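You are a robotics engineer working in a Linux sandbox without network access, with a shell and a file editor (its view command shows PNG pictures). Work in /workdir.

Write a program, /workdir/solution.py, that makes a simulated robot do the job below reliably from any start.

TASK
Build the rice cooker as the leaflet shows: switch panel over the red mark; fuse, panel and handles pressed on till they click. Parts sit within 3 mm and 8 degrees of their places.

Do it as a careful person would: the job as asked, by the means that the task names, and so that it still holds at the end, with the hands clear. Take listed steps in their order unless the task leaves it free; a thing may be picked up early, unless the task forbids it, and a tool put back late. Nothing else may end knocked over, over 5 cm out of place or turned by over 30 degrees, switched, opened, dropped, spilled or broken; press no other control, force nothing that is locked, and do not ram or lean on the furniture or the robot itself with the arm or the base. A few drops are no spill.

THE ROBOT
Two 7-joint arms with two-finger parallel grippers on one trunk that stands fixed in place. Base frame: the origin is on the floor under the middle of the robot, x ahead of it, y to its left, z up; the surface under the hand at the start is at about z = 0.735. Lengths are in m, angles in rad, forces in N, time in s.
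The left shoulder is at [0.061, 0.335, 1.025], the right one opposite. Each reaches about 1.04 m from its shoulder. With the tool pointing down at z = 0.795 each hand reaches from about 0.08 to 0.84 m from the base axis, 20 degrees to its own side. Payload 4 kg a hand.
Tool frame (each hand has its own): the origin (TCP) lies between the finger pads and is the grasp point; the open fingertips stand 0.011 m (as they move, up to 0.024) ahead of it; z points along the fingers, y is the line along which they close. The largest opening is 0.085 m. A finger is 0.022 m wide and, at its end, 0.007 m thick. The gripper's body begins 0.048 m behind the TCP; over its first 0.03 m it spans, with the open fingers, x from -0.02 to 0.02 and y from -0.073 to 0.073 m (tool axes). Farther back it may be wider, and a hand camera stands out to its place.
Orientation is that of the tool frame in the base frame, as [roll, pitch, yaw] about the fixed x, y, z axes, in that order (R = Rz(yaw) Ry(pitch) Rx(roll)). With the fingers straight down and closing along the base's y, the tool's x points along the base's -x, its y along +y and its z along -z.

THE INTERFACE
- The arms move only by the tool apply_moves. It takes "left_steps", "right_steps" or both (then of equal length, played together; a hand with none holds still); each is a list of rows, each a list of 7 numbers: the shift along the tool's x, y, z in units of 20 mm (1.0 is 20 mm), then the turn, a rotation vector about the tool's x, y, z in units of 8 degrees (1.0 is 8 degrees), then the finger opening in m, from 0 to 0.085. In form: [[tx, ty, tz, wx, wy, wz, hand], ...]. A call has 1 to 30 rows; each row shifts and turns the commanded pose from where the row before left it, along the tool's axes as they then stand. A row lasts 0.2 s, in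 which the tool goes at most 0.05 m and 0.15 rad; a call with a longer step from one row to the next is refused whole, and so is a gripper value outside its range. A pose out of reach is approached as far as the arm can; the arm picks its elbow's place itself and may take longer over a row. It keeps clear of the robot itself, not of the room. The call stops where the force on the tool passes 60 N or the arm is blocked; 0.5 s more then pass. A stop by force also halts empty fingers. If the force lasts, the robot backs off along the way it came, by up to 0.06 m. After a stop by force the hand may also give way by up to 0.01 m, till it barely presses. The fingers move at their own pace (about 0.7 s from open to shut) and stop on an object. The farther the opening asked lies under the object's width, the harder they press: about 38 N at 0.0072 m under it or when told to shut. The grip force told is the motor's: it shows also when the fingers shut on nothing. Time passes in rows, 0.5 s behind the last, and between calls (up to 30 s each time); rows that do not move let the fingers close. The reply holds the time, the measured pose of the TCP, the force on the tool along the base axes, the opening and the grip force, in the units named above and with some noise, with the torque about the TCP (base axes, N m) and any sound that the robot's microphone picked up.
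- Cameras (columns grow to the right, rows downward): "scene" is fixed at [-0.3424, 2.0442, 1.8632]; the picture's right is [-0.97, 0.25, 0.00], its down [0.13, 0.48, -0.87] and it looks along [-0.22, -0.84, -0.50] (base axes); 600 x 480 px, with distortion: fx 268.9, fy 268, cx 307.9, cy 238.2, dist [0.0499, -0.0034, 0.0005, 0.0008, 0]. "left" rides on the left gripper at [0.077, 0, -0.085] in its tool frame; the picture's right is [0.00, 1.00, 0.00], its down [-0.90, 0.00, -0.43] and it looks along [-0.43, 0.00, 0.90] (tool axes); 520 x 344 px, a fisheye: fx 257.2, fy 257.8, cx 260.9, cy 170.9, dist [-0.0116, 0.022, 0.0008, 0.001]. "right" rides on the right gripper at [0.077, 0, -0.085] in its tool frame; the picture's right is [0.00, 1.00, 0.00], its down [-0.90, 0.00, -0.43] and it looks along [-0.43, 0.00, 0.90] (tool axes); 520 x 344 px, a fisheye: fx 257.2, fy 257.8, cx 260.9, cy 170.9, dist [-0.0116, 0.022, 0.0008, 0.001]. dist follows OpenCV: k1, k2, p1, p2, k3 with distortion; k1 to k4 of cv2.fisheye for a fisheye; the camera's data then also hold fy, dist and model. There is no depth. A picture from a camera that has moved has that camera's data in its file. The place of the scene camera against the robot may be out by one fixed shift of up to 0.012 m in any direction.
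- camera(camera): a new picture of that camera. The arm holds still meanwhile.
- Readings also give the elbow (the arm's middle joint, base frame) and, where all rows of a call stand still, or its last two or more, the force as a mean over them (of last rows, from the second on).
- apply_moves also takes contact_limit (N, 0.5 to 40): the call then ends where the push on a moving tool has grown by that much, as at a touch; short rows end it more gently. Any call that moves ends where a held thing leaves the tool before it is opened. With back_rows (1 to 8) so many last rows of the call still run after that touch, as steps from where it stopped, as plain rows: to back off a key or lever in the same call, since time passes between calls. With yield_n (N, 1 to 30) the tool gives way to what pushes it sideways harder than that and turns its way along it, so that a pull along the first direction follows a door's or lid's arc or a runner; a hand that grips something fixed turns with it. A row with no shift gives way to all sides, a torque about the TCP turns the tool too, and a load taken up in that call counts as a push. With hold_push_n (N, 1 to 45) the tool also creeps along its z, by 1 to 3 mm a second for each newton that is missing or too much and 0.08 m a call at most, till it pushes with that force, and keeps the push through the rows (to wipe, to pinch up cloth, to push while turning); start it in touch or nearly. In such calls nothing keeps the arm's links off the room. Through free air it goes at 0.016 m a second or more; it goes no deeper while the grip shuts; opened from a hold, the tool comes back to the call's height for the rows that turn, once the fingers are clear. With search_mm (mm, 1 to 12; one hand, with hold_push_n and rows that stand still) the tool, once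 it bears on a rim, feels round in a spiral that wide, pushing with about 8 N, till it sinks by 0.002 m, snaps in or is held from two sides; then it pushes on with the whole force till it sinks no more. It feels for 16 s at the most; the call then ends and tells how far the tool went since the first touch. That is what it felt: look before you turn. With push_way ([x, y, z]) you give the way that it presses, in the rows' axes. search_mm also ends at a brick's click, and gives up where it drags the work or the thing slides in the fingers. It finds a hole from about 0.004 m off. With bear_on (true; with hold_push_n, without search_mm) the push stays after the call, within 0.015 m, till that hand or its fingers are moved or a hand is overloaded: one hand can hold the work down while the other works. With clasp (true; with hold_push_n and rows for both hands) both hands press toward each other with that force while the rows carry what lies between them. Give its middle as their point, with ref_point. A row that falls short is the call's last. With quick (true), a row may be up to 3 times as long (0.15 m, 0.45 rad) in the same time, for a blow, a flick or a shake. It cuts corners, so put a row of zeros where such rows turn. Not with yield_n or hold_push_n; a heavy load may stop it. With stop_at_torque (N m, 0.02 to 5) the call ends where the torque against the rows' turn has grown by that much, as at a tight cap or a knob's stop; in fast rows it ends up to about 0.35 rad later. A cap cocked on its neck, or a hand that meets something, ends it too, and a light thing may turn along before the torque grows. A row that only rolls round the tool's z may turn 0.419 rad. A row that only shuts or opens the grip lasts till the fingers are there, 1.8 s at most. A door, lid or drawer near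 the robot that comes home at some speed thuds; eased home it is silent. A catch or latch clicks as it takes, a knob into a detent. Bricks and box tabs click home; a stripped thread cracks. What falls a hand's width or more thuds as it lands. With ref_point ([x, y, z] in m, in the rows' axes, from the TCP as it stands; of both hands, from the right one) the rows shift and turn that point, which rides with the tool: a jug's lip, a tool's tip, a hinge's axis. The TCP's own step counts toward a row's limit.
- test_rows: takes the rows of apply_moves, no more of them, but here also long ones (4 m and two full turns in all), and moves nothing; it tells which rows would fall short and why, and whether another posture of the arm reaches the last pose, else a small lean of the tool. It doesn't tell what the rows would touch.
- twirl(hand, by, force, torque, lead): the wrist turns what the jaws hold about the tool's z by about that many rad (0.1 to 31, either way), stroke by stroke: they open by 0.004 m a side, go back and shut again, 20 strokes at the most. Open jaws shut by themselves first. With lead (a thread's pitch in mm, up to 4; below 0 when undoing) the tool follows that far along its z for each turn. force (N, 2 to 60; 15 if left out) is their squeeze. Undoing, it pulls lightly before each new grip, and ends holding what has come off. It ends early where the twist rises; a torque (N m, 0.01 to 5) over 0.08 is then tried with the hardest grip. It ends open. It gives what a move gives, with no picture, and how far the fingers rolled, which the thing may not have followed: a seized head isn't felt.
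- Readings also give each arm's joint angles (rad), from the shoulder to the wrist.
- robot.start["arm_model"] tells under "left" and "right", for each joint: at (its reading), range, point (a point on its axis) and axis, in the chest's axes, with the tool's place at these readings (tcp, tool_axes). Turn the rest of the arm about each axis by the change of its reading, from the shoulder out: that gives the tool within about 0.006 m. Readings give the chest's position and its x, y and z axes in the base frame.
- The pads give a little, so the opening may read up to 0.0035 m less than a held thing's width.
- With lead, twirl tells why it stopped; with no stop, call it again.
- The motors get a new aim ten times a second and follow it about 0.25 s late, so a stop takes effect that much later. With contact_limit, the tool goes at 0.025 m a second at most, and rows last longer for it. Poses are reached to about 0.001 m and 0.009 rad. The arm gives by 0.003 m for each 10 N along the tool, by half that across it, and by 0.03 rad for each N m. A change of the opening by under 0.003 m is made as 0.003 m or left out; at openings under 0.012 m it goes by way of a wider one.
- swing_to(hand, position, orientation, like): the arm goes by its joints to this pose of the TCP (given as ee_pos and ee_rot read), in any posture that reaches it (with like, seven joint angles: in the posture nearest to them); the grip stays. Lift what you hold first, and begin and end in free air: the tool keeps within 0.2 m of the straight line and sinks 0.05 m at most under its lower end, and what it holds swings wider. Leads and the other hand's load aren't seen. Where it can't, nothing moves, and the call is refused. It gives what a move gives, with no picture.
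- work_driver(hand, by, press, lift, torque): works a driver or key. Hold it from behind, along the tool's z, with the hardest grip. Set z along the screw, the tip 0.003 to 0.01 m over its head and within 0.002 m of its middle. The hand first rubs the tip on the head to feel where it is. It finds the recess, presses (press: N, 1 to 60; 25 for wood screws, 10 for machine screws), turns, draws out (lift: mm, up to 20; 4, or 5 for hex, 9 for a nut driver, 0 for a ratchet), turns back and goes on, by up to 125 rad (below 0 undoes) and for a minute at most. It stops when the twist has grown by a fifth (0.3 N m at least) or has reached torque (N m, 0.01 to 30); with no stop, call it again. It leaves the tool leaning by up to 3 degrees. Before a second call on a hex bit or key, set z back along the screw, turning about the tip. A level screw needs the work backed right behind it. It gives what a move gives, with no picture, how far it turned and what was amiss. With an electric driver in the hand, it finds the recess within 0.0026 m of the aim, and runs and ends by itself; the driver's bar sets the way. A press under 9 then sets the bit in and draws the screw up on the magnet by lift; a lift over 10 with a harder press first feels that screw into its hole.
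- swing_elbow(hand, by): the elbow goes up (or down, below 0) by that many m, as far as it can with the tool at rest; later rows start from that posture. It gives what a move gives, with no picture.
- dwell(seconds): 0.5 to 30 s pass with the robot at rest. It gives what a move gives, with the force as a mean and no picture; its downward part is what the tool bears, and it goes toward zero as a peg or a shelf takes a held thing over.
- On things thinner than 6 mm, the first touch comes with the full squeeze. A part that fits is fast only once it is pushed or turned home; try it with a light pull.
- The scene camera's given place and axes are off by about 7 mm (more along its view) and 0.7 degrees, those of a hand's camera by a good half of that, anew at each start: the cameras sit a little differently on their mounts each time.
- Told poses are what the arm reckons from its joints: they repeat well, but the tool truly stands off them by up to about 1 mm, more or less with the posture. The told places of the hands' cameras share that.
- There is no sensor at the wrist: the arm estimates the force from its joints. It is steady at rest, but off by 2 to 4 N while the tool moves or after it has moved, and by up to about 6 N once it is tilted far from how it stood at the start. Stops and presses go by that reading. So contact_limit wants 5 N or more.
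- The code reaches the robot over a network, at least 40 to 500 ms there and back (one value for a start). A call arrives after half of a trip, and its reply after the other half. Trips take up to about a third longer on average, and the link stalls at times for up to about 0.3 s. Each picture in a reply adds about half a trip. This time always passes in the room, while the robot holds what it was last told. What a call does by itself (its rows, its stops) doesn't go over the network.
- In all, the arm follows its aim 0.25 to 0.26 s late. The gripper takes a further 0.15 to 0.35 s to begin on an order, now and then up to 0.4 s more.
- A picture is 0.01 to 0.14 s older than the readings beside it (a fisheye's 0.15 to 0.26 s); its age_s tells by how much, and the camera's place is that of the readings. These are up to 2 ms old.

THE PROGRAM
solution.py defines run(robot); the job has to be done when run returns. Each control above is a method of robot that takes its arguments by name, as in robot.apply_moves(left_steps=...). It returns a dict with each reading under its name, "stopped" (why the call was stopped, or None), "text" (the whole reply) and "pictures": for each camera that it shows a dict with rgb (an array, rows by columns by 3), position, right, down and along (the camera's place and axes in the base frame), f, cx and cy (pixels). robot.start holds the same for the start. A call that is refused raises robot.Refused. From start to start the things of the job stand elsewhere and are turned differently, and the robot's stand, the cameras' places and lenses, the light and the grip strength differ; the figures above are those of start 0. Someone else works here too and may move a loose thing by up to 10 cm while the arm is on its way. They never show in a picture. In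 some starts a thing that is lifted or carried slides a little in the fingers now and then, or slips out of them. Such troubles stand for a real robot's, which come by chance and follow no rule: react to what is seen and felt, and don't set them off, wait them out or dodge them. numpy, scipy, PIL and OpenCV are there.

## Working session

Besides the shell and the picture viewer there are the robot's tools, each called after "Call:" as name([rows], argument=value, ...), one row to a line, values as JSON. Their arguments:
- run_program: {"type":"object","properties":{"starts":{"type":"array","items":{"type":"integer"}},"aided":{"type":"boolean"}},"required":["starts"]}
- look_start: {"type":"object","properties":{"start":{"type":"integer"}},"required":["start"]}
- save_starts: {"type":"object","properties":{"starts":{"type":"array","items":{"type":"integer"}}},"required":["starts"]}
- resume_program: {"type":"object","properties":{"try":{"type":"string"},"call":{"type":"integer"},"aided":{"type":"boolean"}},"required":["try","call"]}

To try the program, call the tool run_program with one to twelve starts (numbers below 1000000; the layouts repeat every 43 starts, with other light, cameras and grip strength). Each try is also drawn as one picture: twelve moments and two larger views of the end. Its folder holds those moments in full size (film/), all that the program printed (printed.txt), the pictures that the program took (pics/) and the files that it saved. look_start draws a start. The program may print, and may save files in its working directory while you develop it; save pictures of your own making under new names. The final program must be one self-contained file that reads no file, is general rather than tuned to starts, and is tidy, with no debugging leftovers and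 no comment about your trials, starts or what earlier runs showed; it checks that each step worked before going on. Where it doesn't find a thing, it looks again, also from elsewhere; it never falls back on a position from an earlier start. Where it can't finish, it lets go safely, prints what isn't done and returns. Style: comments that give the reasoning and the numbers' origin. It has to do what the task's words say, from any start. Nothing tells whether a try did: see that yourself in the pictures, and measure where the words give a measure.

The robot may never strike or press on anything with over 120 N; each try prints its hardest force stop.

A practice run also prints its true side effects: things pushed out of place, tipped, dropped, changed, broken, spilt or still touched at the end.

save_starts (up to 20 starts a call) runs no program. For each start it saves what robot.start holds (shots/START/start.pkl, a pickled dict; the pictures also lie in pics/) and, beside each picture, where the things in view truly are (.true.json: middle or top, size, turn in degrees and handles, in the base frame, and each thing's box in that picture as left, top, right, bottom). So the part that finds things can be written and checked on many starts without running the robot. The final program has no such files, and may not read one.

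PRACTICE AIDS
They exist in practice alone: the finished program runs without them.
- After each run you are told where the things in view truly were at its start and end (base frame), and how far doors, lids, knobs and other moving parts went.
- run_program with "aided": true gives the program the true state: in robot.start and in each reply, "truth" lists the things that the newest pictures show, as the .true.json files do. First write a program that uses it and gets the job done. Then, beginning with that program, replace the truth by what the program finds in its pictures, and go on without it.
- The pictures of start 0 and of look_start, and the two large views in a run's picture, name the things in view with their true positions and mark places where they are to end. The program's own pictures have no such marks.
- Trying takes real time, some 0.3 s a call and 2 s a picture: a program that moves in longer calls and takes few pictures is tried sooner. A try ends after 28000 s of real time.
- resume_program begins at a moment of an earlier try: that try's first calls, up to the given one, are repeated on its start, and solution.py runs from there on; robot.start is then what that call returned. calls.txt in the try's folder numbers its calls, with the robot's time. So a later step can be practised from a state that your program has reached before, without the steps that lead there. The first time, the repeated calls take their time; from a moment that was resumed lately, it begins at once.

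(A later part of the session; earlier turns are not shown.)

```bash
cd /workdir && grep "looking again" runs/049_*/dev.txt | cut -c1-200; cat src/p5_job.py
```

```text
runs/049_start288/dev.txt:the inner pot is not where it was; looking again
runs/049_start290/dev.txt:the ceramic post is not where it was; looking again
runs/049_start290/dev.txt:the fingers did not close on the heating plate; looking again
runs/049_start292/dev.txt:the shell is not where it was; looking again
runs/049_start293/dev.txt:the side handle is not where it was; looking again
runs/049_start293/dev.txt:the inner pot has slipped out of the fingers; looking again
runs/049_start301/dev.txt:the thermal fuse has slipped out of the fingers; looking again
runs/049_start302/dev.txt:the inner pot has slipped out of the fingers; looking again
runs/049_start303/dev.txt:the shell has slipped out of the fingers; looking again
runs/049_start305/dev.txt:the switch arm has slipped out of the fingers; looking again
runs/049_start306/dev.txt:the ceramic post is not where it was; looking again
runs/049_start306/dev.txt:the shell has slipped out of the fingers; looking again
runs/049_start306/dev.txt:the left hand was stopped in row 1 (left hand): the held thing left the tool; the commanded pose is now the measured one; looking again
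runs/049_start306/dev.txt:the shell has slipped out of the fingers; looking again


# ---------------------------------------------------------------- the job

class Step:
    """A part's seat in the frame of its host, from how far above it is lined up, and how far it
    has to slide down by itself because the fingers cannot follow (all in mm)."""

    def __init__(self, kind, host, x=0, y=0, z=0, degrees=0, hover=28, drop=0, clicks=False):
        self.kind, self.host, self.clicks = kind, host, clicks
        self.seat = frame(np.array([x, y, z]) * MM, turn(degrees * DEG * Z))
        self.hover, self.drop = hover * MM, drop * MM


# The order of the leaflet.
STEPS = [
    *[Step(POST, BASE, *pin, 8) for pin in PIN_CIRCLE],
    Step(FUSE, BASE, *SOCKET, 8, clicks=True),
    Step(LEVER, BASE, z=8, hover=32),
    Step(SPRING, BASE, z=16),
    Step(PLATE, BASE, z=19.7),
    Step(SENSOR, BASE, z=28, drop=5),
    SHELL_STEP := Step(SHELL, BASE, z=16, hover=40),
    *[Step(HANDLE, SHELL, side * SIDE_BLADE, 0, SIDE_LEDGE + 2.3, 90, clicks=True) for side in (1, -1)],
    Step(PANEL, SHELL, 0, -FRONT_BLADE, FRONT_LEDGE + 2, hover=32, clicks=True),
    Step(POT, SHELL, z=23, hover=90, drop=6),
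    Step(LID, SHELL, z=105, hover=45),
]

# Where the right hand looks from (x and y from the mat's middle in mm, heading in degrees);
# the left hand does so in mirror image. Every part shows in three or more pictures of a round.
LOOKOUTS = [[(-140, -195, 90), (10, 5, 90), (-70, -45, 180), (10, -175, 270)],
            [(-200, -100, 140), (-40, -230, 170), (70, -90, 225), (-150, -20, 250)]]
GIVE = 0.9 * MM                               # of the pads, while they press a part on something
SIDEWAYS = 1 * MM                             # what arm, pads and shell give together for a newton
HOME = 4.2 * MM     # the arm backs off a touch by up to 3 mm; the shallowest seat is 6 mm deep
# Where a part is tried if it stays on the rim of its seat: along the tool's x and y, nearest
# first, in three rounds. The seats have 0.5 mm of play or more, so a grid of 0.9 mm finds them.
GRID = sorted((0.9 * MM * np.array([x, y]) for x in range(-3, 4) for y in range(-2, 3)
               if x * x + 2 * y * y < 10), key=np.linalg.norm)
TRIALS = [GRID[:1], GRID[:9], GRID[9:]]
# The task allows 3 mm. The errors of plate, shell, pot and lid add up, so each gets a quarter.
SEATED, CENTRED = 2.6 * MM, 0.75 * MM
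NEAR = 9 * MM                                 # a part that is nearer to its seat may be in it
HOST_DOUBT = np.r_[2 * MM, 2 * MM, 0, 0, 0, 1 * DEG]      # of the pose of the base or the shell
TRIES = 7                                     # for each step


def nearest_seat(thing, step, host):
    """Of the poses in which the thing sits right, the one nearest to its own; in the host's frame."""
    return min((step.seat @ alike for alike in step.kind.alike),
               key=lambda seat: apart(host.pose @ seat, thing.pose)[1])


class Job:
    """Both hands, what they know of the bench, and the work on it."""

    def __init__(self, robot):
        self.left, self.right = self.hands = [Hand(robot, side) for side in ("left", "right")]
        self.bench = Bench(self.hands)
        self.planner, self.around = Planner(self.bench), self.bench.around
        self.rounds = 0                                   # of pictures of the whole bench
        self.troubles = Counter()                         # for each step
        self.handled = set()                              # the kinds that a hand has had hold of

    def all(self, kind):
        return [thing for thing in self.bench.things if thing.kind is kind]

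    def the(self, kind):
        if not self.all(kind):
            raise Trouble(f"the {kind.name} is not in sight")
        return self.all(kind)[0]

    def steps_left(self):
        return [step for step in STEPS if not any(thing.step is step for thing in self.bench.things)]

    # ------------------------------------------------------------ getting about

    def travel(self, hand, goal, feeling=False):
        """The hand never stands just where the plan had it, so the margins may have to shrink.
        Near a joint's limit the robot can still help itself with its elbow."""
        for spare, berth in ((SPARE, WIDE_BERTH), (0.05, 12 * MM), (-0.3, 6 * MM)):
            way = self.bench.way(hand, hand.aim, hand.angles, goal, max(hand.asked, hand.opening),
                                 hand.load, hand.hold, spare, berth)
            if way:
                break
            hand.lift_elbow(20 * MM)
        else:
            raise Trouble(f"the {hand.side} hand has no clear way")
        for leg in way[0]:
            hand.play(leg, feeling)

    def park(self, hand):
        if apart(hand.aim, self.bench.home(hand))[0] > 10 * MM:
            self.travel(hand, self.bench.home(hand))

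    def use(self, hand):
        """Only one hand is over the work at a time."""
        self.park(self.left if hand is self.right else self.right)

    def limber(self, hand):
        """Bring an empty arm into its best posture. A twisted one is swung back high before the
        trunk and far from the wall, because the tool may stray by 0.2 m meanwhile."""
        if np.any(hand.plain_posture() != hand.angles):
            self.use(hand)
            high = frame(hand.chain.shoulder * (1, 0.4, 1) + 0.36 * X, hand.aim[:3, :3])
            hand.ease_to(hand.chain.drawn_in(raised(hand.aim, high[2, 3] - hand.aim[2, 3])), PACE)
            hand.ease_to(high, PACE)
            hand.untwist()
            print("  limber", np.round(hand.angles, 2))  #dev
        hand.lift_elbow()

    def approach(self, hand, goal, opening):
        """Bring an empty hand down to the goal, after a look from above, and take a picture.
        It feels its way down, since someone may have put something there unseen."""
        self.use(hand)
        hand.asked = opening
        self.travel(hand, hand.chain.drawn_in(raised(goal, max(BENCH_Z + OVER_ALL - goal[2, 3], 0))))
        self.check_loose_things(hand.look())
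        self.travel(hand, goal, feeling=True)
        hand.ease_to(goal)
        return hand.look()

    # ------------------------------------------------------------ looking over the bench

    def find_bench(self):
        """The blue mat tells where the work lies; the hands rise until they see enough of it."""
        for _ in range(3):
            mat = find_mat([hand.shot for hand in self.hands])
            if mat is not None:
                return self.bench.furnish(mat)
            for hand in self.hands:
                hand.ease_to(hand.chain.drawn_in(raised(hand.aim, 60 * MM)))
                hand.look()
        raise Trouble("the work mat is not in sight")

    def look_around(self):
        shots = []
        self.limber(self.left)
        for hand, side in ((self.right, 1), (self.left, -1)):
            self.use(hand)
            hand.asked = OPEN
            for x, y, heading in LOOKOUTS[self.rounds % len(LOOKOUTS)]:
                self.limber(hand)
                self.travel(hand, hand.chain.drawn_in(self.bench.above(x, side * y, 240, side * heading)))
                shots.append(hand.look())
        self.rounds += 1
        return shots

    def take_stock(self):
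        """Look over the whole bench: forget what is no longer in its place, find what is missing.
        While something stays missing, more pictures are taken from elsewhere."""
        bench = self.bench
        if not bench.furniture:
            self.find_bench()
        shots = [hand.look() if self.rounds else hand.shot for hand in self.hands]
        for enough in (CERTAIN, CONVINCING):
            shots += self.look_around()
            if not bench.things:
                pads = [find_pads(hand.eye, shots) for hand in self.hands]
                for kind in LARGE:
                    bench.things += candidates(kind, 1, bench.corners, BENCH_Z, shots, self.around(None))
                calibrate(bench.things, shots, bench.furniture, pads)
                mat = find_mat(shots)
                bench.furnish(bench.mat if mat is None else mat)
            bench.things = [thing for thing in bench.things if self.still_there(thing, shots)]
            for kind in COUNTS:
                if len(self.all(kind)) < COUNTS[kind]:
                    self.search(kind, shots, enough)
            if len(bench.things) == sum(COUNTS.values()):
                return

    def still_there(self, thing, shots):
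        """What is built so far stays in the model. Its outermost part tells where it stands."""
        shots, others = nearest(shots, thing, 5), self.around(thing)
        if not (thing.host or any(other.host is thing for other in others)):
            fit = settle(thing, shots, others, 3 * MM, 3 * DEG)
            print("   still", thing.kind.name, np.round(fit, 2))  #dev
            return fit.share > CERTAIN
        if thing.kind is (SHELL if any(shell.host for shell in self.all(SHELL)) else BASE):
            before, swings = thing.pose, np.arange(-18, 19, 3) * DEG
            # A knock shifts it by a little; someone else may move it by up to 100 mm.
            for shifts in (np.linspace(-36, 36, 41) * MM, np.linspace(-108, 108, 81) * MM):
                fit = refit(thing, shots, others, HOST_DOUBT, {0: shifts, 1: shifts, 5: swings})
                if fit.share > CONVINCING:
                    break
            note("still", thing, fit, before, shots[0])  #dev
            if thing.host:                                # it has taken the base along
                after, thing.pose = thing.pose, before
                thing.host.pose = after @ inverse(before) @ thing.host.pose
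        return True

    def landings(self, kind, shots):
        """Where a part may have come to lie if it was dropped over the work."""
        step, others = self.steps_left()[0], self.around(None)
        for other in others:
            corners = [other.middle[:2] - 0.1, other.middle[:2] + 0.1]
            if kind in LARGE and kind is step.kind and other.kind is step.host:
                yield from candidates(kind, 2, corners, (other.pose @ step.seat)[2, 3], shots, [])
            elif kind not in LARGE and other.kind in FLOORS:
                floor = other.pose[2, 3] + FLOORS[other.kind]
                yield from candidates(kind, 2, corners, floor, shots, others)

    def search(self, kind, shots, enough):
        """Find the missing parts of this kind: those that fit best, if they fit well enough."""
        others, step, dropped = self.around(None), self.steps_left()[0], kind in self.handled
        # A few more candidates are fitted than parts are missing, and yet more at a second look.
        count = COUNTS[kind] - len(self.all(kind)) + (1 if kind in LARGE else 7 if self.rounds > 1 else 2)
        found = list(candidates(kind, count, self.bench.corners, BENCH_Z, shots, others))
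        if dropped and kind is LEVER:                     # on its edge, it looks much the same from afar
            found += [Thing(kind, resting(kind, *flat.middle[:2], 0, flat.pose[:3, :3] @ ON_EDGE))
                      for flat in found]
        found += self.landings(kind, shots) if dropped else []
        seated = [Thing(kind, host.pose @ step.seat) for host in self.all(step.host)
                  if dropped and kind is step.kind]
        shares = {thing: fit_found(thing, shots, others, dropped) for thing in found + seated}
        print("  search", kind.name, [(round(float(shares[t]), 2), *np.round(t.middle / MM).astype(int).tolist(), round(np.arccos(np.clip(t.pose[2, 2], -1, 1)) / DEG)) for t in sorted(shares, key=shares.get)[:-5:-1]]) if self.rounds > 1 else 0  #dev
        for thing in sorted(shares, key=shares.get, reverse=True):
            # What lies in or on the work overlaps it in the model, so it needs the better proof.
            if any(collide(thing, other) for other in self.bench.things):
                proven = ((thing in seated or kind in LARGE) and shares[thing] > CERTAIN
                          and has_colour(thing, shots, others)
                          and not only_look_alike(thing, shots, others))
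            else:
                proven = shares[thing] > (CERTAIN if thing in seated else enough)
            if proven and len(self.all(kind)) < COUNTS[kind]:
                self.bench.things.append(thing)
                found_note(thing, shares[thing])  #dev

    def check_loose_things(self, shot):
        """Someone may have moved a part into the hand's way; it is then missing from its place."""
        seen = []  #dev
        for thing in self.bench.things:
            # Only what is near enough and in plain sight can be judged from one picture.
            near = np.linalg.norm(thing.middle - shot.place) < 0.25 + 2 * thing.kind.reach
            in_sight = shot.shows(carry(thing.pose, thing.kind.core), self.around(thing)).mean()
            if not thing.host and near and in_sight > (0.4 if thing.kind in LARGE else 0.9):
                with supposing(thing, thing.pose):
                    fit = refine([thing], [shot], self.around(thing), ON_BENCH / 2)
                seen.append(f"{thing.kind.name.split()[-1]} {fit.share:.2f}/{fit.count}")  #dev
                if fit.count > 30 and fit.share < CONVINCING / 2:
                    raise Trouble(f"the {thing.kind.name} is not where it was")
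        print("  check", ", ".join(x for x in seen if float(x.split()[1][:4]) < 0.6), f"({len(seen)})")  #dev

    # ------------------------------------------------------------ looking closely

    def look_at(self, thing, normal):
        """A picture of a small thing's face with this normal, as close and as square as can be;
        or None. The hand stands beside the line of sight."""
        points = carry(thing.pose, thing.kind.skin)
        points = points[points @ normal > (points @ normal).max() - 2 * MM]
< truncated lines 266-456 >
...ver_seat(height):
            return raised(host.pose @ seat @ inverse(hand.hold), step.drop + height)

        # The panel comes down 3 mm from the shell: if it had swung, its foot would catch the rim.
        if step.kind is PANEL:
            self.travel(hand, hand.chain.drawn_in(over_seat(SHELL.high[2] + WIDE_BERTH)))
            hand.play([hand.aim] * 2)
            self.refit_load(hand, hand.look())
        self.travel(hand, over_seat(step.hover))
        hand.clicked = False
        for trials in TRIALS:
            hand.ease_to(over_seat(step.hover))
            shot = hand.look()
            self.refit_load(hand, shot)
            self.refit_host(host, shot)
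            slide = 0 if trials is TRIALS[0] else self.slide(hand, shot)
            height = step.hover - 4 * MM
            for trial in trials:
                hand.ease_to(frame(hand.aim[:3, :2] @ trial * (1, 1, 0)) @ over_seat(height))
                left = self.lower(hand, raised(host.pose @ seat, step.drop))
                if left < HOME + slide or hand.clicked:
                    print("  trial", np.round(trial / MM, 1)) if trials is not TRIALS[0] else 0  #dev
                    return
                height = left + 3 * MM
                hand.ease_to(raised(hand.aim, 3 * MM), 3 * MM)
            hand.ease_to(raised(hand.aim, 7 * MM), 3 * MM)
        raise Trouble(f"the {step.kind.name} does not go into its seat")

    def press_home(self, hand, host):
        """Press ever harder until it clicks; such catches take up to 30 N. The ledges overhang the
        base, so there the push leans inward by 0.3 of its force, or the cooker would tip."""
        start, inward = hand.aim, unit((host.middle - hand.load.middle) * (1, 1, 0)) * (host.kind is SHELL)
        for force in (14, 18, 22, 27, 32, 38):
            if not hand.clicked:
                hand.push(force, frame(0.3 * force * SIDEWAYS * inward) @ start)
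                print("  push", force, hand.clicked)  #dev
        hand.push(TOUCH, start)
        if not hand.clicked:
            raise Trouble(f"the {hand.load.kind.name} does not click")

    def seat(self, move, step, host):
        """Carry a part to its seat. Returns whether it is done; pot and lid still need centring."""
        tell(move, True)  #dev
        thing, hand = move.thing, move.hand
        seat = inverse(host.pose) @ raised(move.goal, -step.drop)
        if host.kind is SHELL:                            # once in the hand, the part hides its seat
            above = raised(move.goal @ move.grip.pose, HOVER)
            self.refit_host(host, self.approach(hand, above, move.grip.opening))
        self.take(move)
        self.insert(hand, step, host, seat)
        if step.clicks:
            self.press_home(hand, host)
        self.let_go(hand)
        thing.pose = host.pose @ seat
        if step.clicks:
            return True
        return self.sits(thing, host, seat, hand.look()) and step.kind not in (POT, LID)

    def shove(self, thing, way, length):
        """Push a seated thing this far with the side of the shut fingers, if a hand gets there.
        On the far side of the work it may have to lean, fingertips outward, to reach."""
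        def start():
            # Leaning over the knob, the fingers meet its upper edge first.
            early = (thing.kind.high[2] - height) * np.tan(lean) if radius < 0 else 0
            axes = tool_axes(heading, lean * np.sign(radius) * np.cross(way, Z))
            tip = thing.pose[:3, 3] + (radius - PAD - early - run_up) * way + height * Z
            return frame(tip - tip_ahead(0) * axes[:, 2], axes)

        (radius, height), run_up, along = SHOVES[thing.kind], 6 * MM, np.arctan2(way[1], way[0])
        for lean, heading, hand in itertools.product((0, 8 * DEG, 16 * DEG), (along, along + np.pi),
                                                     (self.right, self.left)):
            if self.planner.visit(hand, hand.aim, hand.angles, start(), HOVER, 0) is not None:
                shot = self.approach(hand, raised(start(), HOVER), 0)
                with suppress(Trouble):                   # a tipped shell fits badly from so near
                    self.refit_host(thing, shot)
                hand.ease_to(raised(start(), HOVER))
                hand.sink_to(start()[2, 3], 3 * MM)
                if not hand.stopped:
                    hand.ease_to(frame((run_up + length) * way) @ start(), 1.5 * MM)
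                    hand.ease_to(start())
                hand.ease_to(raised(start(), HOVER))
                print("  shove", hand.side, round(lean / DEG))  #dev
                return True
        return False

    def offset(self, thing, guide):
        """The level way from the thing's axis to the guide's. It is taken from two opposite
        sides, so that the errors of the camera and of the model's heights cancel."""
        ways = []
        for heading in (90, -90):
            shot = self.look_down(thing, heading)
            if shot:
                self.refit_host(thing, shot)
                self.refit_host(guide, shot, [Thing(brim, other.pose) for kind, brim in BRIMS.items()
                                              for other in self.all(kind)])
                ways.append((guide.pose - thing.pose)[:3, 3] * (1, 1, 0))
        if not ways:
            raise Trouble(f"the {thing.kind.name} cannot be seen from above")
        print("  centre", thing.kind.name, *np.round(np.array(ways)[:, :2] / MM, 1), np.round(np.mean(ways, axis=0)[:2] / MM, 1))  #dev
        return np.mean(ways, axis=0)

    def centre(self, thing, guide, allowed=CENTRED):
        """Push a thing that has play in its seat onto the guide's axis. Returns how far it stays off."""
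        off, lost = self.offset(thing, guide), 0.5 * MM   # so much of a push goes into the arm's give
        for _ in range(6):
            way, length = unit(off), np.linalg.norm(off)
            if length < allowed or not self.shove(thing, way, length + lost):
                break
            off = self.offset(thing, guide)
            lost = np.clip(lost + 0.6 * off @ way, -MM, 2.5 * MM)
        return np.linalg.norm(off)

    # ------------------------------------------------------------ the steps

    def turn_base(self):
        """With the red mark on the far side, the panel's seat is out of reach. The base is then
        lifted by its middle pin and turned, by as little as will do."""
        def handy(pose):
            # The base may yet slide by some millimetres while the parts go in.
            with supposing(shell, frame(8 * MM * X) @ pose @ SHELL_STEP.seat):
                return all(self.planner.within_reach(Thing(step.kind, shell.pose), shell.pose @ step.seat,
                                                     step.kind.release)
                           for step in STEPS if step.host is SHELL and step.clicks)

        base, shell = self.the(BASE), self.the(SHELL)
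        poses = (base.pose @ spin(angle * DEG) for angle in sorted(range(-160, 181, 20), key=abs))
        with self.bench.without(self.bench.besides(shell)):
            goal = next(filter(handy, poses), base.pose)
        move = apart(goal, base.pose)[1] > DEG and next(self.planner.moves(base, [goal]), None)
        if move:
            self.shift(move)

    def uncover(self, plate):
        """The plate has fallen on the work and may have knocked one of the tall parts askew. It is
        laid aside, and they count as loose until they have been seen in their seats again."""
        move = next(self.planner.set_downs(plate, levelled(plate.pose)), None)
        if move:
            self.shift(move)
            for part in self.all(POST) + self.all(SPRING):
                part.join(None, None, part.pose)
        return bool(move)

    def pluck(self, step, host):
        """A small round part that sits askew on its seat fits no model. So the fingers close there
        from wide apart, and lay on the bench what they get; the bare pins are under 10 mm wide."""
        thing = Thing(step.kind, raised(host.pose @ step.seat, step.drop + 3 * MM))
        self.bench.things = self.bench.besides(*(other for other in self.all(step.kind) if not other.host))
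        move = next(self.planner.set_downs(thing, np.eye(3)), None)
        if move:
            hand, pick = move.hand, thing.pose @ move.grip.pose
            self.approach(hand, raised(pick, HOVER), move.grip.opening + 14 * MM)
            hand.sink_to(pick[2, 3], 3 * MM)
            hand.grip(3 * MM)
            print("  pluck", hand.opening)  #dev
            if hand.opening > 10.5 * MM:
                self.bench.things.append(thing)
                hand.load, hand.hold = thing, inverse(move.grip.pose)
                hand.width, hand.origin = hand.opening, move.goal
                hand.ease_to(raised(pick, 20 * MM), 4 * MM)
                self.set_down(hand, move.goal)
        raise Trouble(f"the {step.kind.name} was not upright in its seat")

    def make_way_for_shell(self, seat):
        """The shell in its seat may bar the way to a handle or the panel: fetch those forward now."""
        for thing in self.all(HANDLE) + self.all(PANEL):
            self.read_faces(thing)
            for _ in range(3):
                with supposing(self.the(SHELL), seat):
                    if self.planner.liftable(thing, ROOMY):
                        break
                move = (next(self.planner.set_downs(thing, levelled(thing.pose)), None)
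                        or self.planner.clearing(thing, lambda: self.planner.liftable(thing)))
                if move:
                    self.shift(move)

    def mount(self, step):
        """Do one step of the leaflet, with the nearest part of its kind."""
        host = self.the(step.host)
        if step.kind is POST:
            self.turn_base()
        if step.kind is SHELL:
            self.make_way_for_shell(host.pose @ step.seat)
        seat = host.pose @ step.seat
        thing = min((thing for thing in self.all(step.kind) if not thing.host),
                    key=lambda thing: apart(thing.pose, seat)[0], default=None)
        if (step.kind in self.handled & {POST, SPRING, SENSOR} and self.troubles[step] in (2, 4)
                and (thing is None or apart(thing.pose, seat)[0] < 2 * NEAR)):
            self.pluck(step, host)
        if thing is None:
            raise Trouble(f"the {step.kind.name} is not in sight")
        if step.kind is PLATE and collide(thing, host) and apart(thing.pose, seat)[0] > NEAR:
            if self.uncover(thing):
                return
        if step.host is SHELL and step.kind is not LID and apart(thing.pose, seat)[0] > NEAR:
            # Pressing may have tipped the shell onto the base's lip; a push toward the middle
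            # drops it back. The last and finest look is taken before the pot hides the plate.
            snapshot(self, step)  #dev
            self.centre(host, self.the(PLATE), CENTRED if step.kind is POT else SEATED)
        for _ in range(8):
            snapshot(self, step)  #dev
            if self.advance(thing, step, host):
                return thing.join(host, step, host.pose @ nearest_seat(thing, step, host))
        raise Trouble(f"the {thing.kind.name} cannot be brought into position")

    def advance(self, thing, step, host):
        """Do the next thing that brings a part to its seat. Returns whether it is there."""
        for hand in self.hands:
            self.limber(hand)
        self.read_faces(thing)
        seat = nearest_seat(thing, step, host)
        off, twist = apart(thing.pose, host.pose @ seat)
        if off < NEAR and twist < 8 * DEG and abs(thing.pose[2, 2]) > np.cos(3 * DEG) and not step.clicks:
            if step.kind in (POT, LID):
                return self.centre(thing, host) < SEATED
            # A second opinion, from elsewhere.
            shot = self.look_down(thing, 90) if step.kind in LARGE else self.look_at(thing, Z)
            if shot and self.sits(thing, host, seat, shot):
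                return True
        seats = [raised(host.pose @ step.seat @ alike, step.drop) for alike in step.kind.alike]
        move = self.planner.next_move(thing, seats, step.hover)
        if move is None:
            self.push_clear(thing)
            raise Trouble(f"no grip could bring the {thing.kind.name} to its seat")
        if any(move.goal is seat for seat in seats):
            return self.seat(move, step, host)
        self.shift(move)
        return False

    def stand_clear(self, hand):
        """After a mishap: put back what the hand still holds, let go, and rise straight up."""
        thing, shut_on_something = hand.load, hand.opening > hand.asked + 2.5 * MM
        if thing and shut_on_something:
            put, hand.width = hand.origin @ inverse(hand.hold), hand.opening
            self.travel(hand, raised(put, HOVER))
            hand.sink_to(put[2, 3] - 3 * MM, 2 * MM)
            self.let_go(hand)
            thing.pose = hand.origin
        elif thing:
            self.bench.things.remove(thing)
            hand.load = None
        elif shut_on_something:
            hand.grip(hand.opening + 6 * MM)
        if hand.aim[2, 3] < BENCH_Z + OVER_ALL:
            hand.ease_to(hand.chain.drawn_in(raised(hand.aim, HOVER)))

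    def build(self, mishaps):
        """Work through the leaflet. After a mishap the bench is looked over anew."""
        sure = bool(self.bench.things)
        while self.steps_left() and self.troubles[self.steps_left()[0]] < TRIES:
            step = self.steps_left()[0]
            try:
                if not sure:
                    for hand in self.hands:
                        self.stand_clear(hand)
                    self.take_stock()
                    sure = True
                else:
                    self.mount(step)
                    # The shell overhangs the base and hides what it comes down on.
                    sure = SHELL_STEP not in self.steps_left()[:1]
            except mishaps as mishap:
                print(f"{mishap}; looking again")
                self.troubles[step] += 1
                sure = False

    def withdraw(self, mishaps):
        """Leave the work with empty hands, well clear of it."""
        for hand in self.hands:
            with suppress(*mishaps):
                self.stand_clear(hand)
            if hand.load:                                 # no way back: set it down right here
                with suppress(*mishaps):
                    hand.sink_to(BENCH_Z, 2 * MM)
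                    self.let_go(hand)
        for hand in sorted(self.hands, key=lambda hand: -hand.aim[2, 3]) if self.bench.furniture else []:
            with suppress(*mishaps):
                self.park(hand)


def run(robot):
    job, mishaps = Job(robot), (Trouble, robot.Refused)
    job.build(mishaps)
    job.withdraw(mishaps)
    left = [step.kind.name for step in job.steps_left()]
    print("Not mounted: " + ", ".join(left) if left else "The rice cooker is built.")
```

Call:
run_program(starts=[307,308,309,310,311,312,313,314,315,316,317,318], aided=true)

```text
start 307: the program ran to its end; ended at 1567 s after 857 calls; force stops 0; side effects: none; picture: runs/050_start307/film.png
truly, at the start (base frame, m): rice cooker base middle [0.614, -0.105, 0.748], turned -90.0 degrees; ceramic post middle [0.508, -0.083, 0.746], turned 165.0 degrees; ceramic post middle [0.388, -0.126, 0.746], turned -87.0 degrees; ceramic post middle [0.734, -0.249, 0.746], turned 50.0 degrees; switch arm middle [0.477, -0.192, 0.739], turned -114.0 degrees; sensor spring middle [0.408, -0.022, 0.741], turned -162.0 degrees; heating plate middle [0.474, 0.191, 0.745], turned 12.0 degrees; rice cooker shell middle [0.679, 0.161, 0.785], turned -86.0 degrees; inner pot middle [0.688, -0.376, 0.78], turned -97.0 degrees; rice cooker lid middle [0.427, -0.351, 0.756], turned 137.0 degrees; thermal fuse middle [0.615, 0.019, 0.741], turned 176.0 degrees; switch panel middle [0.681, -0.244, 0.743], turned 167.0 degrees; side handle middle [0.458, 0.051, 0.744], turned 78.0 degrees; side handle middle [0.603, -0.24, 0.744], turned 120.0 degrees; steel thumb nut middle [0.535, 0.313, 0.741], turned -90.0 degrees; steel thumb nut middle [0.48, 0.313, 0.741], turned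 -90.0 degrees
truly, at the end (base frame, m): rice cooker base middle [0.615, -0.105, 0.748], turned -90.0 degrees; heating plate middle [0.616, -0.105, 0.764], turned 30.0 degrees; rice cooker shell middle [0.607, -0.105, 0.801], turned -89.0 degrees; inner pot middle [0.616, -0.105, 0.818], turned -96.0 degrees; rice cooker lid middle [0.616, -0.105, 0.877], turned 137.0 degrees; switch panel middle [0.525, -0.106, 0.787], turned -90.0 degrees; side handle middle [0.617, -0.199, 0.83], turned 90.0 degrees; motor end bell middle [0.525, 0.393, 0.754], turned 0.0 degrees; motor stator middle [0.525, 0.478, 0.753], turned 0.0 degrees; steel thumb nut middle [0.535, 0.313, 0.741], turned -90.0 degrees; front fan guard middle [0.7, 0.371, 0.754], turned 0.0 degrees; motor rotor middle [0.755, 0.508, 0.8], turned -90.0 degrees; guard cap middle [0.755, 0.581, 0.742], turned -90.0 degrees
end 857 1567 left 0

start 308: the program ran to its end; ended at 1127 s after 672 calls; force stops 0; side effects: none; picture: runs/050_start308/film.png
truly, at the start (base frame, m): rice cooker base middle [0.614, -0.105, 0.748], turned -90.0 degrees; ceramic post middle [0.4, 0.104, 0.746], turned -19.0 degrees; ceramic post middle [0.545, 0.109, 0.746], turned 28.0 degrees; ceramic post middle [0.72, 0.018, 0.746], turned -148.0 degrees; switch arm middle [0.485, -0.126, 0.739], turned -6.0 degrees; sensor spring middle [0.663, -0.218, 0.741], turned 94.0 degrees; heating plate middle [0.503, 0.209, 0.745], turned 171.0 degrees; pot sensor middle [0.518, -0.227, 0.743], turned -114.0 degrees; rice cooker shell middle [0.69, 0.159, 0.785], turned -90.0 degrees; inner pot middle [0.692, -0.365, 0.78], turned -102.0 degrees; rice cooker lid middle [0.343, -0.298, 0.756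], turned -139.0 degrees; thermal fuse middle [0.76, -0.129, 0.741], turned -133.0 degrees; switch panel middle [0.768, -0.234, 0.743], turned -92.0 degrees; side handle middle [0.484, 0.048, 0.744], turned 127.0 degrees; side handle middle [0.416, -0.092, 0.744], turned 1.0 degrees; steel thumb nut middle [0.535, 0.313, 0.741], turned -90.0 degrees
truly, at the end (base frame, m): rice cooker base middle [0.615, -0.105, 0.748], turned -90.0 degrees; heating plate middle [0.616, -0.105, 0.764], turned 151.0 degrees; rice cooker shell middle [0.607, -0.104, 0.801], turned -89.0 degrees; inner pot middle [0.615, -0.105, 0.818], turned -100.0 degrees; rice cooker lid middle [0.615, -0.104, 0.877], turned -93.0 degrees; switch panel middle [0.524, -0.106, 0.787], turned -89.0 degrees; side handle middle [0.617, -0.199, 0.83], turned -90.0 degrees; motor end bell middle [0.525, 0.393, 0.754], turned 0.0 degrees; motor stator middle [0.525, 0.478, 0.753], turned 0.0 degrees; steel thumb nut middle [0.48, 0.313, 0.741], turned -90.0 degrees; steel thumb nut middle [0.535, 0.313, 0.741], turned -90.0 degrees; front fan guard middle [0.7, 0.371, 0.754], turned 0.0 degrees; motor rotor middle [0.755, 0.508, 0.8], turned -90.0 degrees; guard cap middle [0.755, 0.581, 0.742], turned -90.0 degrees
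end 672 1127 left 0

start 309: the program ran to its end; ended at 1357 s after 677 calls; force stops 0; side effects: none; picture: runs/050_start309/film.png
truly, at the start (base frame, m): rice cooker base middle [0.667, -0.092, 0.748], turned -85.0 degrees; ceramic post middle [0.703, -0.248, 0.746], turned 163.0 degrees; ceramic post middle [0.525, 0.036, 0.746], turned -56.0 degrees; ceramic post middle [0.625, 0.025, 0.746], turned -84.0 degrees; switch arm middle [0.53, -0.102, 0.739], turned 35.0 degrees; sensor spring middle [0.663, -0.226, 0.741], turned 81.0 degrees; heating plate middle [0.411, 0.12, 0.745], turned 42.0 degrees; pot sensor middle [0.793, -0.138, 0.743], turned -96.0 degrees; rice cooker shell middle [0.751, 0.13, 0.785], turned -90.0 degrees; inner pot middle [0.74, -0.359, 0.78], turned -85.0 degrees; rice cooker lid middle [0.464, -0.278, 0.756], turned -102.0 degrees; switch panel middle [0.77, -0.222, 0.743], turned -40.0 degrees; side handle middle [0.59, 0.185, 0.744], turned -179.0 degrees; side handle middle [0.424, -0.14, 0.744], turned -143.0 degrees; steel thumb nut middle [0.53, 0.313, 0.741], turned -90.0 degrees; steel thumb nut middle [0.585, 0.313, 0.741], turned -90.0 degrees
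truly, at the end (base frame, m): rice cooker base middle [0.668, -0.092, 0.748], turned -85.0 degrees; heating plate middle [0.667, -0.092, 0.764], turned 35.0 degrees; rice cooker shell middle [0.658, -0.094, 0.801], turned -83.0 degrees; inner pot middle [0.668, -0.093, 0.818], turned -77.0 degrees; rice cooker lid middle [0.667, -0.093, 0.877], turned -95.0 degrees; switch panel middle [0.576, -0.104, 0.787], turned -84.0 degrees; motor end bell middle [0.575, 0.393, 0.754], turned 0.0 degrees; motor stator middle [0.575, 0.478, 0.753], turned 0.0 degrees; steel thumb nut middle [0.53, 0.313, 0.741], turned -90.0 degrees; steel thumb nut middle [0.585, 0.313, 0.741], turned -90.0 degrees; front fan guard middle [0.75, 0.371, 0.754], turned 0.0 degrees; motor rotor middle [0.805, 0.508, 0.8], turned -90.0 degrees; guard cap middle [0.805, 0.581, 0.742], turned -90.0 degrees
end 677 1356 left 0

start 310: the program ran to its end; ended at 1484 s after 747 calls; force stops 0; side effects: none; picture: runs/050_start310/film.png
truly, at the start (base frame, m): rice cooker base middle [0.614, -0.105, 0.748], turned -90.0 degrees; ceramic post middle [0.644, -0.235, 0.746], turned -75.0 degrees; ceramic post middle [0.364, 0.024, 0.746], turned 166.0 degrees; ceramic post middle [0.424, -0.09, 0.746], turned 111.0 degrees; switch arm middle [0.439, -0.153, 0.739], turned -116.0 degrees; sensor spring middle [0.714, -0.273, 0.741], turned -92.0 degrees; heating plate middle [0.442, 0.154, 0.745], turned 160.0 degrees; pot sensor middle [0.499, -0.051, 0.743], turned 8.0 degrees; rice cooker shell middle [0.694, 0.149, 0.785], turned -90.0 degrees; inner pot middle [0.674, -0.395, 0.78], turned 176.0 degrees; rice cooker lid middle [0.362, -0.341, 0.756], turned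 0.0 degrees; thermal fuse middle [0.446, -0.015, 0.741], turned 141.0 degrees; switch panel middle [0.739, -0.155, 0.743], turned -68.0 degrees; side handle middle [0.372, -0.063, 0.744], turned 48.0 degrees; side handle middle [0.548, -0.227, 0.744], turned 130.0 degrees; steel thumb nut middle [0.535, 0.313, 0.741], turned -90.0 degrees
truly, at the end (base frame, m): rice cooker base middle [0.615, -0.105, 0.748], turned -90.0 degrees; heating plate middle [0.616, -0.105, 0.764], turned 151.0 degrees; rice cooker shell middle [0.606, -0.105, 0.801], turned -89.0 degrees; inner pot middle [0.616, -0.104, 0.818], turned 178.0 degrees; rice cooker lid middle [0.616, -0.104, 0.877], turned 0.0 degrees; switch panel middle [0.524, -0.107, 0.787], turned -89.0 degrees; side handle middle [0.613, -0.01, 0.83], turned 93.0 degrees; side handle middle [0.618, -0.199, 0.83], turned 91.0 degrees; motor end bell middle [0.525, 0.393, 0.754], turned 0.0 degrees; motor stator middle [0.525, 0.478, 0.753], turned 0.0 degrees; steel thumb nut middle [0.48, 0.313, 0.741], turned -90.0 degrees; steel thumb nut middle [0.535, 0.313, 0.741], turned -90.0 degrees; front fan guard middle [0.7, 0.371, 0.754], turned 0.0 degrees; motor rotor middle [0.755, 0.508, 0.8], turned -90.0 degrees; guard cap middle [0.755, 0.581, 0.742], turned -90.0 degrees
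end 747 1483 left 0

start 311: the program ran to its end; ended at 1399 s after 754 calls; force stops 0; side effects: none; picture: runs/050_start311/film.png
truly, at the start (base frame, m): rice cooker base middle [0.612, -0.104, 0.748], turned -93.0 degrees; ceramic post middle [0.499, -0.056, 0.746], turned -108.0 degrees; ceramic post middle [0.413, 0.121, 0.746], turned -72.0 degrees; switch arm middle [0.379, -0.111, 0.739], turned 108.0 degrees; sensor spring middle [0.583, -0.222, 0.741], turned 7.0 degrees; heating plate middle [0.53, 0.161, 0.745], turned -90.0 degrees; pot sensor middle [0.7, -0.234, 0.743], turned -168.0 degrees; rice cooker shell middle [0.701, 0.13, 0.785], turned -90.0 degrees; inner pot middle [0.682, -0.389, 0.78], turned -89.0 degrees; rice cooker lid middle [0.373, -0.345, 0.756], turned 82.0 degrees; thermal fuse middle [0.761, -0.274, 0.741], turned 11.0 degrees; switch panel middle [0.481, -0.171, 0.743], turned -98.0 degrees; side handle middle [0.538, 0.034, 0.744], turned -8.0 degrees; side handle middle [0.507, -0.249, 0.744], turned 106.0 degrees; steel thumb nut middle [0.535, 0.313, 0.741], turned -90.0 degrees; steel thumb nut middle [0.48, 0.313, 0.741], turned -90.0 degrees
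truly, at the end (base frame, m): rice cooker base middle [0.613, -0.103, 0.748], turned -92.0 degrees; rice cooker shell middle [0.605, -0.103, 0.801], turned -92.0 degrees; inner pot middle [0.614, -0.103, 0.818], turned -85.0 degrees; rice cooker lid middle [0.615, -0.103, 0.877], turned 80.0 degrees; switch panel middle [0.523, -0.101, 0.787], turned -91.0 degrees; side handle middle [0.612, -0.198, 0.83], turned 88.0 degrees; motor end bell middle [0.525, 0.393, 0.754], turned 0.0 degrees; motor stator middle [0.525, 0.478, 0.753], turned 0.0 degrees; steel thumb nut middle [0.48, 0.313, 0.741], turned -90.0 degrees; steel thumb nut middle [0.535, 0.313, 0.741], turned -90.0 degrees; front fan guard middle [0.7, 0.371, 0.754], turned 0.0 degrees; motor rotor middle [0.755, 0.508, 0.8], turned -90.0 degrees; guard cap middle [0.755, 0.581, 0.742], turned -90.0 degrees
end 754 1399 left 0

start 312: the program ran to its end; ended at 1553 s after 851 calls; force stops 0; side effects: none; picture: runs/050_start312/film.png
truly, at the start (base frame, m): rice cooker base middle [0.604, -0.101, 0.748], turned -96.0 degrees; ceramic post middle [0.459, -0.013, 0.746], turned -115.0 degrees; ceramic post middle [0.359, -0.005, 0.746], turned 171.0 degrees; ceramic post middle [0.341, 0.048, 0.746], turned 10.0 degrees; switch arm middle [0.745, -0.028, 0.739], turned 33.0 degrees; sensor spring middle [0.436, 0.05, 0.741], turned 142.0 degrees; heating plate middle [0.527, 0.15, 0.745], turned -92.0 degrees; pot sensor middle [0.743, -0.223, 0.743], turned -6.0 degrees; rice cooker shell middle [0.701, 0.13, 0.785], turned -90.0 degrees; inner pot middle [0.681, -0.348, 0.78], turned -81.0 degrees; rice cooker lid middle [0.366, -0.244, 0.756], turned -75.0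 degrees; thermal fuse middle [0.735, -0.103, 0.741], turned 80.0 degrees; switch panel middle [0.739, -0.171, 0.743], turned 28.0 degrees; side handle middle [0.447, -0.086, 0.744], turned -55.0 degrees; side handle middle [0.556, 0.046, 0.744], turned 35.0 degrees; steel thumb nut middle [0.48, 0.313, 0.741], turned -90.0 degrees
truly, at the end (base frame, m): rice cooker base middle [0.604, -0.1, 0.748], turned -96.0 degrees; heating plate middle [0.605, -0.1, 0.764], turned -96.0 degrees; pot sensor middle [0.605, -0.099, 0.771], turned -9.0 degrees; rice cooker shell middle [0.596, -0.099, 0.801], turned -96.0 degrees; inner pot middle [0.606, -0.1, 0.818], turned -87.0 degrees; rice cooker lid middle [0.606, -0.1, 0.877], turned -67.0 degrees; switch panel middle [0.514, -0.09, 0.787], turned -96.0 degrees; side handle middle [0.595, -0.194, 0.83], turned -97.0 degrees; side handle middle [0.616, -0.006, 0.83], turned 84.0 degrees; motor end bell middle [0.525, 0.393, 0.754], turned 0.0 degrees; motor stator middle [0.525, 0.478, 0.753], turned 0.0 degrees; front fan guard middle [0.7, 0.371, 0.754], turned 0.0 degrees; motor rotor middle [0.755, 0.508, 0.8], turned -90.0 degrees; guard cap middle [0.755, 0.581, 0.742], turned -90.0 degrees
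end 851 1553 left 0

start 313: the program ran to its end; ended at 1368 s after 806 calls; force stops 0; side effects: none; picture: runs/050_start313/film.png
truly, at the start (base frame, m): rice cooker base middle [0.592, -0.158, 0.748], turned -180.0 degrees; ceramic post middle [0.445, -0.195, 0.746], turned -64.0 degrees; ceramic post middle [0.737, -0.147, 0.746], turned -16.0 degrees; ceramic post middle [0.608, 0.024, 0.746], turned 43.0 degrees; switch arm middle [0.609, -0.286, 0.739], turned -101.0 degrees; heating plate middle [0.504, 0.144, 0.745], turned -57.0 degrees; pot sensor middle [0.813, -0.168, 0.743], turned 161.0 degrees; rice cooker shell middle [0.741, 0.089, 0.785], turned -93.0 degrees; inner pot middle [0.765, -0.41, 0.78], turned -90.0 degrees; rice cooker lid middle [0.586, -0.444, 0.756], turned 96.0 degrees; thermal fuse middle [0.711, -0.259, 0.741], turned 17.0 degrees; switch panel middle [0.509, -0.29, 0.743], turned 104.0 degrees; side handle middle [0.55, 0.004, 0.744], turned 166.0 degrees; side handle middle [0.457, -0.097, 0.744], turned 97.0 degrees; steel thumb nut middle [0.53, 0.263, 0.741], turned -90.0 degrees; steel thumb nut middle [0.585, 0.263, 0.741], turned -90.0 degrees
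truly, at the end (base frame, m): rice cooker base middle [0.593, -0.158, 0.748], turned -179.0 degrees; heating plate middle [0.593, -0.159, 0.764], turned -60.0 degrees; rice cooker shell middle [0.592, -0.15, 0.801], turned -180.0 degrees; inner pot middle [0.593, -0.159, 0.818], turned -90.0 degrees; rice cooker lid middle [0.592, -0.159, 0.877], turned 96.0 degrees; switch panel middle [0.592, -0.068, 0.787], turned -180.0 degrees; side handle middle [0.498, -0.159, 0.83], turned -180.0 degrees; motor end bell middle [0.575, 0.343, 0.754], turned 0.0 degrees; motor stator middle [0.575, 0.428, 0.753], turned 0.0 degrees; front fan guard middle [0.75, 0.321, 0.754], turned 0.0 degrees; motor rotor middle [0.805, 0.458, 0.8], turned -90.0 degrees; guard cap middle [0.805, 0.531, 0.742], turned -90.0 degrees
end 806 1368 left 0

start 314: the program ran to its end; ended at 1341 s after 742 calls; force stops 0; side effects: none; picture: runs/050_start314/film.png
truly, at the start (base frame, m): rice cooker base middle [0.652, -0.105, 0.748], turned -90.0 degrees; ceramic post middle [0.384, 0.031, 0.746], turned 150.0 degrees; ceramic post middle [0.538, -0.181, 0.746], turned -27.0 degrees; ceramic post middle [0.606, 0.006, 0.746], turned 176.0 degrees; switch arm middle [0.617, -0.332, 0.739], turned 41.0 degrees; sensor spring middle [0.766, -0.157, 0.741], turned 143.0 degrees; heating plate middle [0.568, 0.157, 0.745], turned -81.0 degrees; pot sensor middle [0.694, -0.234, 0.743], turned -88.0 degrees; rice cooker shell middle [0.742, 0.125, 0.785], turned -90.0 degrees; inner pot middle [0.762, -0.357, 0.78], turned -88.0 degrees; rice cooker lid middle [0.438, -0.371, 0.756], turned -155.0 degrees; thermal fuse middle [0.788, -0.01, 0.741], turned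 48.0 degrees; switch panel middle [0.802, -0.058, 0.743], turned 152.0 degrees; side handle middle [0.536, -0.015, 0.744], turned 169.0 degrees; side handle middle [0.444, 0.01, 0.744], turned -60.0 degrees; steel thumb nut middle [0.53, 0.313, 0.741], turned -90.0 degrees
truly, at the end (base frame, m): rice cooker base middle [0.652, -0.104, 0.748], turned -90.0 degrees; heating plate middle [0.653, -0.104, 0.764], turned -90.0 degrees; pot sensor middle [0.653, -0.105, 0.771], turned -91.0 degrees; rice cooker shell middle [0.644, -0.104, 0.801], turned -90.0 degrees; inner pot middle [0.653, -0.104, 0.818], turned -88.0 degrees; rice cooker lid middle [0.653, -0.104, 0.877], turned -155.0 degrees; switch panel middle [0.562, -0.104, 0.787], turned -90.0 degrees; side handle middle [0.653, -0.199, 0.83], turned 89.0 degrees; side handle middle [0.653, -0.01, 0.83], turned -90.0 degrees; motor end bell middle [0.575, 0.393, 0.754], turned 0.0 degrees; motor stator middle [0.575, 0.478, 0.753], turned 0.0 degrees; steel thumb nut middle [0.53, 0.313, 0.741], turned -90.0 degrees; steel thumb nut middle [0.585, 0.313, 0.741], turned -90.0 degrees; front fan guard middle [0.75, 0.371, 0.754], turned 0.0 degrees; motor rotor middle [0.805, 0.508, 0.8], turned -90.0 degrees; guard cap middle [0.805, 0.581, 0.742], turned -90.0 degrees
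end 742 1341 left 0

start 315: the program ran to its end; ended at 1604 s after 858 calls; force stops 0; side effects: none; picture: runs/050_start315/film.png
truly, at the start (base frame, m): rice cooker base middle [0.614, -0.205, 0.748], turned -90.0 degrees; ceramic post middle [0.498, -0.085, 0.746], turned 113.0 degrees; ceramic post middle [0.554, -0.322, 0.746], turned 152.0 degrees; ceramic post middle [0.501, -0.038, 0.746], turned -69.0 degrees; switch arm middle [0.482, -0.226, 0.739], turned 0.0 degrees; sensor spring middle [0.502, -0.141, 0.741], turned -49.0 degrees; heating plate middle [0.444, 0.093, 0.745], turned -3.0 degrees; pot sensor middle [0.658, -0.334, 0.743], turned 120.0 degrees; rice cooker shell middle [0.673, 0.048, 0.785], turned -93.0 degrees; inner pot middle [0.715, -0.46, 0.78], turned -90.0 degrees; rice cooker lid middle [0.535, -0.441, 0.756], turned -86.0 degrees; thermal fuse middle [0.757, -0.209, 0.741], turned -174.0 degrees; switch panel middle [0.409, -0.266, 0.743], turned -20.0 degrees; side handle middle [0.39, -0.179, 0.744], turned -18.0 degrees; side handle middle [0.383, -0.396, 0.744], turned 21.0 degrees; steel thumb nut middle [0.48, 0.213, 0.741], turned -90.0 degrees
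truly, at the end (base frame, m): rice cooker base middle [0.615, -0.205, 0.748], turned -90.0 degrees; rice cooker shell middle [0.606, -0.205, 0.801], turned -88.0 degrees; inner pot middle [0.615, -0.204, 0.818], turned -88.0 degrees; rice cooker lid middle [0.614, -0.205, 0.877], turned -84.0 degrees; switch panel middle [0.523, -0.208, 0.787], turned -88.0 degrees; side handle middle [0.611, -0.11, 0.83], turned -88.0 degrees; side handle middle [0.618, -0.299, 0.83], turned 91.0 degrees; motor end bell middle [0.525, 0.293, 0.754], turned 0.0 degrees; motor stator middle [0.525, 0.378, 0.753], turned 0.0 degrees; steel thumb nut middle [0.535, 0.213, 0.741], turned -90.0 degrees; front fan guard middle [0.7, 0.271, 0.754], turned 0.0 degrees; motor rotor middle [0.755, 0.408, 0.8], turned -90.0 degrees; guard cap middle [0.755, 0.481, 0.742], turned -90.0 degrees
end 858 1604 left 0

start 316: the program ran to its end; ended at 1338 s after 767 calls; force stops 0; side effects: none; picture: runs/050_start316/film.png
truly, at the start (base frame, m): rice cooker base middle [0.621, -0.103, 0.748], turned -89.0 degrees; ceramic post middle [0.448, 0.011, 0.746], turned 86.0 degrees; ceramic post middle [0.543, 0.22, 0.746], turned -87.0 degrees; ceramic post middle [0.559, 0.182, 0.746], turned -36.0 degrees; switch arm middle [0.483, -0.255, 0.739], turned -4.0 degrees; sensor spring middle [0.757, -0.133, 0.741], turned -12.0 degrees; heating plate middle [0.443, 0.198, 0.745], turned -164.0 degrees; pot sensor middle [0.743, -0.233, 0.743], turned 13.0 degrees; rice cooker shell middle [0.701, 0.13, 0.785], turned -90.0 degrees; inner pot middle [0.693, -0.385, 0.78], turned -90.0 degrees; rice cooker lid middle [0.339, -0.332, 0.756], turned 101.0 degrees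; thermal fuse middle [0.494, 0.013, 0.741], turned -24.0 degrees; switch panel middle [0.383, -0.135, 0.743], turned -33.0 degrees; side handle middle [0.599, -0.246, 0.744], turned 79.0 degrees; side handle middle [0.499, 0.063, 0.744], turned 121.0 degrees; steel thumb nut middle [0.535, 0.313, 0.741], turned -90.0 degrees
truly, at the end (base frame, m): rice cooker base middle [0.622, -0.104, 0.748], turned -89.0 degrees; heating plate middle [0.622, -0.103, 0.764], turned 152.0 degrees; rice cooker shell middle [0.613, -0.103, 0.801], turned -89.0 degrees; inner pot middle [0.623, -0.103, 0.818], turned -89.0 degrees; rice cooker lid middle [0.623, -0.103, 0.877], turned 72.0 degrees; switch panel middle [0.531, -0.104, 0.787], turned -89.0 degrees; motor end bell middle [0.525, 0.393, 0.754], turned 0.0 degrees; motor stator middle [0.525, 0.478, 0.753], turned 0.0 degrees; steel thumb nut middle [0.535, 0.313, 0.741], turned -90.0 degrees; front fan guard middle [0.7, 0.371, 0.754], turned 0.0 degrees; motor rotor middle [0.755, 0.508, 0.8], turned -90.0 degrees; guard cap middle [0.755, 0.581, 0.742], turned -90.0 degrees
end 767 1338 left 0

start 317: the program ran to its end; ended at 1373 s after 712 calls; force stops 0; side effects: none; picture: runs/050_start317/film.png
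truly, at the start (base frame, m): rice cooker base middle [0.626, -0.111, 0.748], turned -110.0 degrees; ceramic post middle [0.465, 0.028, 0.746], turned -145.0 degrees; ceramic post middle [0.355, -0.145, 0.746], turned 2.0 degrees; ceramic post middle [0.438, -0.008, 0.746], turned 123.0 degrees; switch arm middle [0.49, -0.207, 0.739], turned -4.0 degrees; sensor spring middle [0.524, -0.275, 0.741], turned -144.0 degrees; heating plate middle [0.433, 0.155, 0.745], turned 140.0 degrees; pot sensor middle [0.766, -0.181, 0.743], turned 26.0 degrees; rice cooker shell middle [0.688, 0.123, 0.785], turned -93.0 degrees; inner pot middle [0.715, -0.36, 0.78], turned -90.0 degrees; rice cooker lid middle [0.534, -0.388, 0.756], turned 96.0 degrees; thermal fuse middle [0.748, -0.252, 0.741], turned 4.0 degrees; switch panel middle [0.417, -0.303, 0.743], turned 165.0 degrees; side handle middle [0.415, -0.163, 0.744], turned -160.0 degrees; side handle middle [0.384, -0.223, 0.744], turned 112.0 degrees; steel thumb nut middle [0.535, 0.313, 0.741], turned -90.0 degrees
truly, at the end (base frame, m): rice cooker base middle [0.627, -0.111, 0.748], turned -109.0 degrees; switch arm middle [0.6, -0.102, 0.747], turned -109.0 degrees; heating plate middle [0.628, -0.111, 0.764], turned 131.0 degrees; pot sensor middle [0.628, -0.111, 0.771], turned 23.0 degrees; rice cooker shell middle [0.619, -0.107, 0.801], turned -109.0 degrees; inner pot middle [0.628, -0.111, 0.818], turned -93.0 degrees; rice cooker lid middle [0.628, -0.111, 0.877], turned 92.0 degrees; switch panel middle [0.541, -0.08, 0.787], turned -108.0 degrees; side handle middle [0.596, -0.2, 0.83], turned -109.0 degrees; side handle middle [0.659, -0.021, 0.83], turned 71.0 degrees; motor end bell middle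 [0.525, 0.393, 0.754], turned 0.0 degrees; motor stator middle [0.525, 0.478, 0.753], turned 0.0 degrees; front fan guard middle [0.7, 0.371, 0.754], turned 0.0 degrees; motor rotor middle [0.755, 0.508, 0.8], turned -90.0 degrees; guard cap middle [0.755, 0.581, 0.742], turned -90.0 degrees
end 712 1373 left 0

start 318: the program ran to its end; ended at 1759 s after 792 calls; force stops 0; side effects: none; picture: runs/050_start318/film.png
truly, at the start (base frame, m): rice cooker base middle [0.666, -0.111, 0.748], turned -89.0 degrees; ceramic post middle [0.49, -0.132, 0.746], turned -75.0 degrees; ceramic post middle [0.651, -0.24, 0.746], turned 107.0 degrees; ceramic post middle [0.563, 0.143, 0.746], turned -20.0 degrees; switch arm middle [0.488, -0.205, 0.739], turned 100.0 degrees; sensor spring middle [0.542, -0.127, 0.741], turned 159.0 degrees; heating plate middle [0.405, 0.065, 0.745], turned 156.0 degrees; pot sensor middle [0.808, -0.206, 0.743], turned 136.0 degrees; rice cooker shell middle [0.751, 0.13, 0.785], turned -90.0 degrees; inner pot middle [0.753, -0.362, 0.78], turned -97.0 degrees; rice cooker lid middle [0.539, -0.362, 0.756], turned -171.0 degrees; thermal fuse middle [0.525, -0.068, 0.741], turned 157.0 degrees; switch panel middle [0.806, -0.077, 0.743], turned -43.0 degrees; side handle middle [0.403, -0.185, 0.744], turned 87.0 degrees; side handle middle [0.596, -0.233, 0.744], turned -101.0 degrees; steel thumb nut middle [0.53, 0.313, 0.741], turned -90.0 degrees
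truly, at the end (base frame, m): rice cooker base middle [0.667, -0.111, 0.748], turned -89.0 degrees; rice cooker shell middle [0.657, -0.112, 0.801], turned -90.0 degrees; inner pot middle [0.667, -0.112, 0.818], turned -96.0 degrees; rice cooker lid middle [0.667, -0.111, 0.877], turned -170.0 degrees; switch panel middle [0.575, -0.113, 0.787], turned -89.0 degrees; side handle middle [0.666, -0.017, 0.83], turned 91.0 degrees; side handle middle [0.667, -0.206, 0.83], turned -90.0 degrees; motor end bell middle [0.575, 0.393, 0.754], turned 0.0 degrees; motor stator middle [0.575, 0.478, 0.753], turned 0.0 degrees; front fan guard middle [0.75, 0.371, 0.754], turned 0.0 degrees; motor rotor middle [0.805, 0.508, 0.8], turned -90.0 degrees; guard cap middle [0.805, 0.581, 0.742], turned -90.0 degrees
end 792 1758 left 0
```

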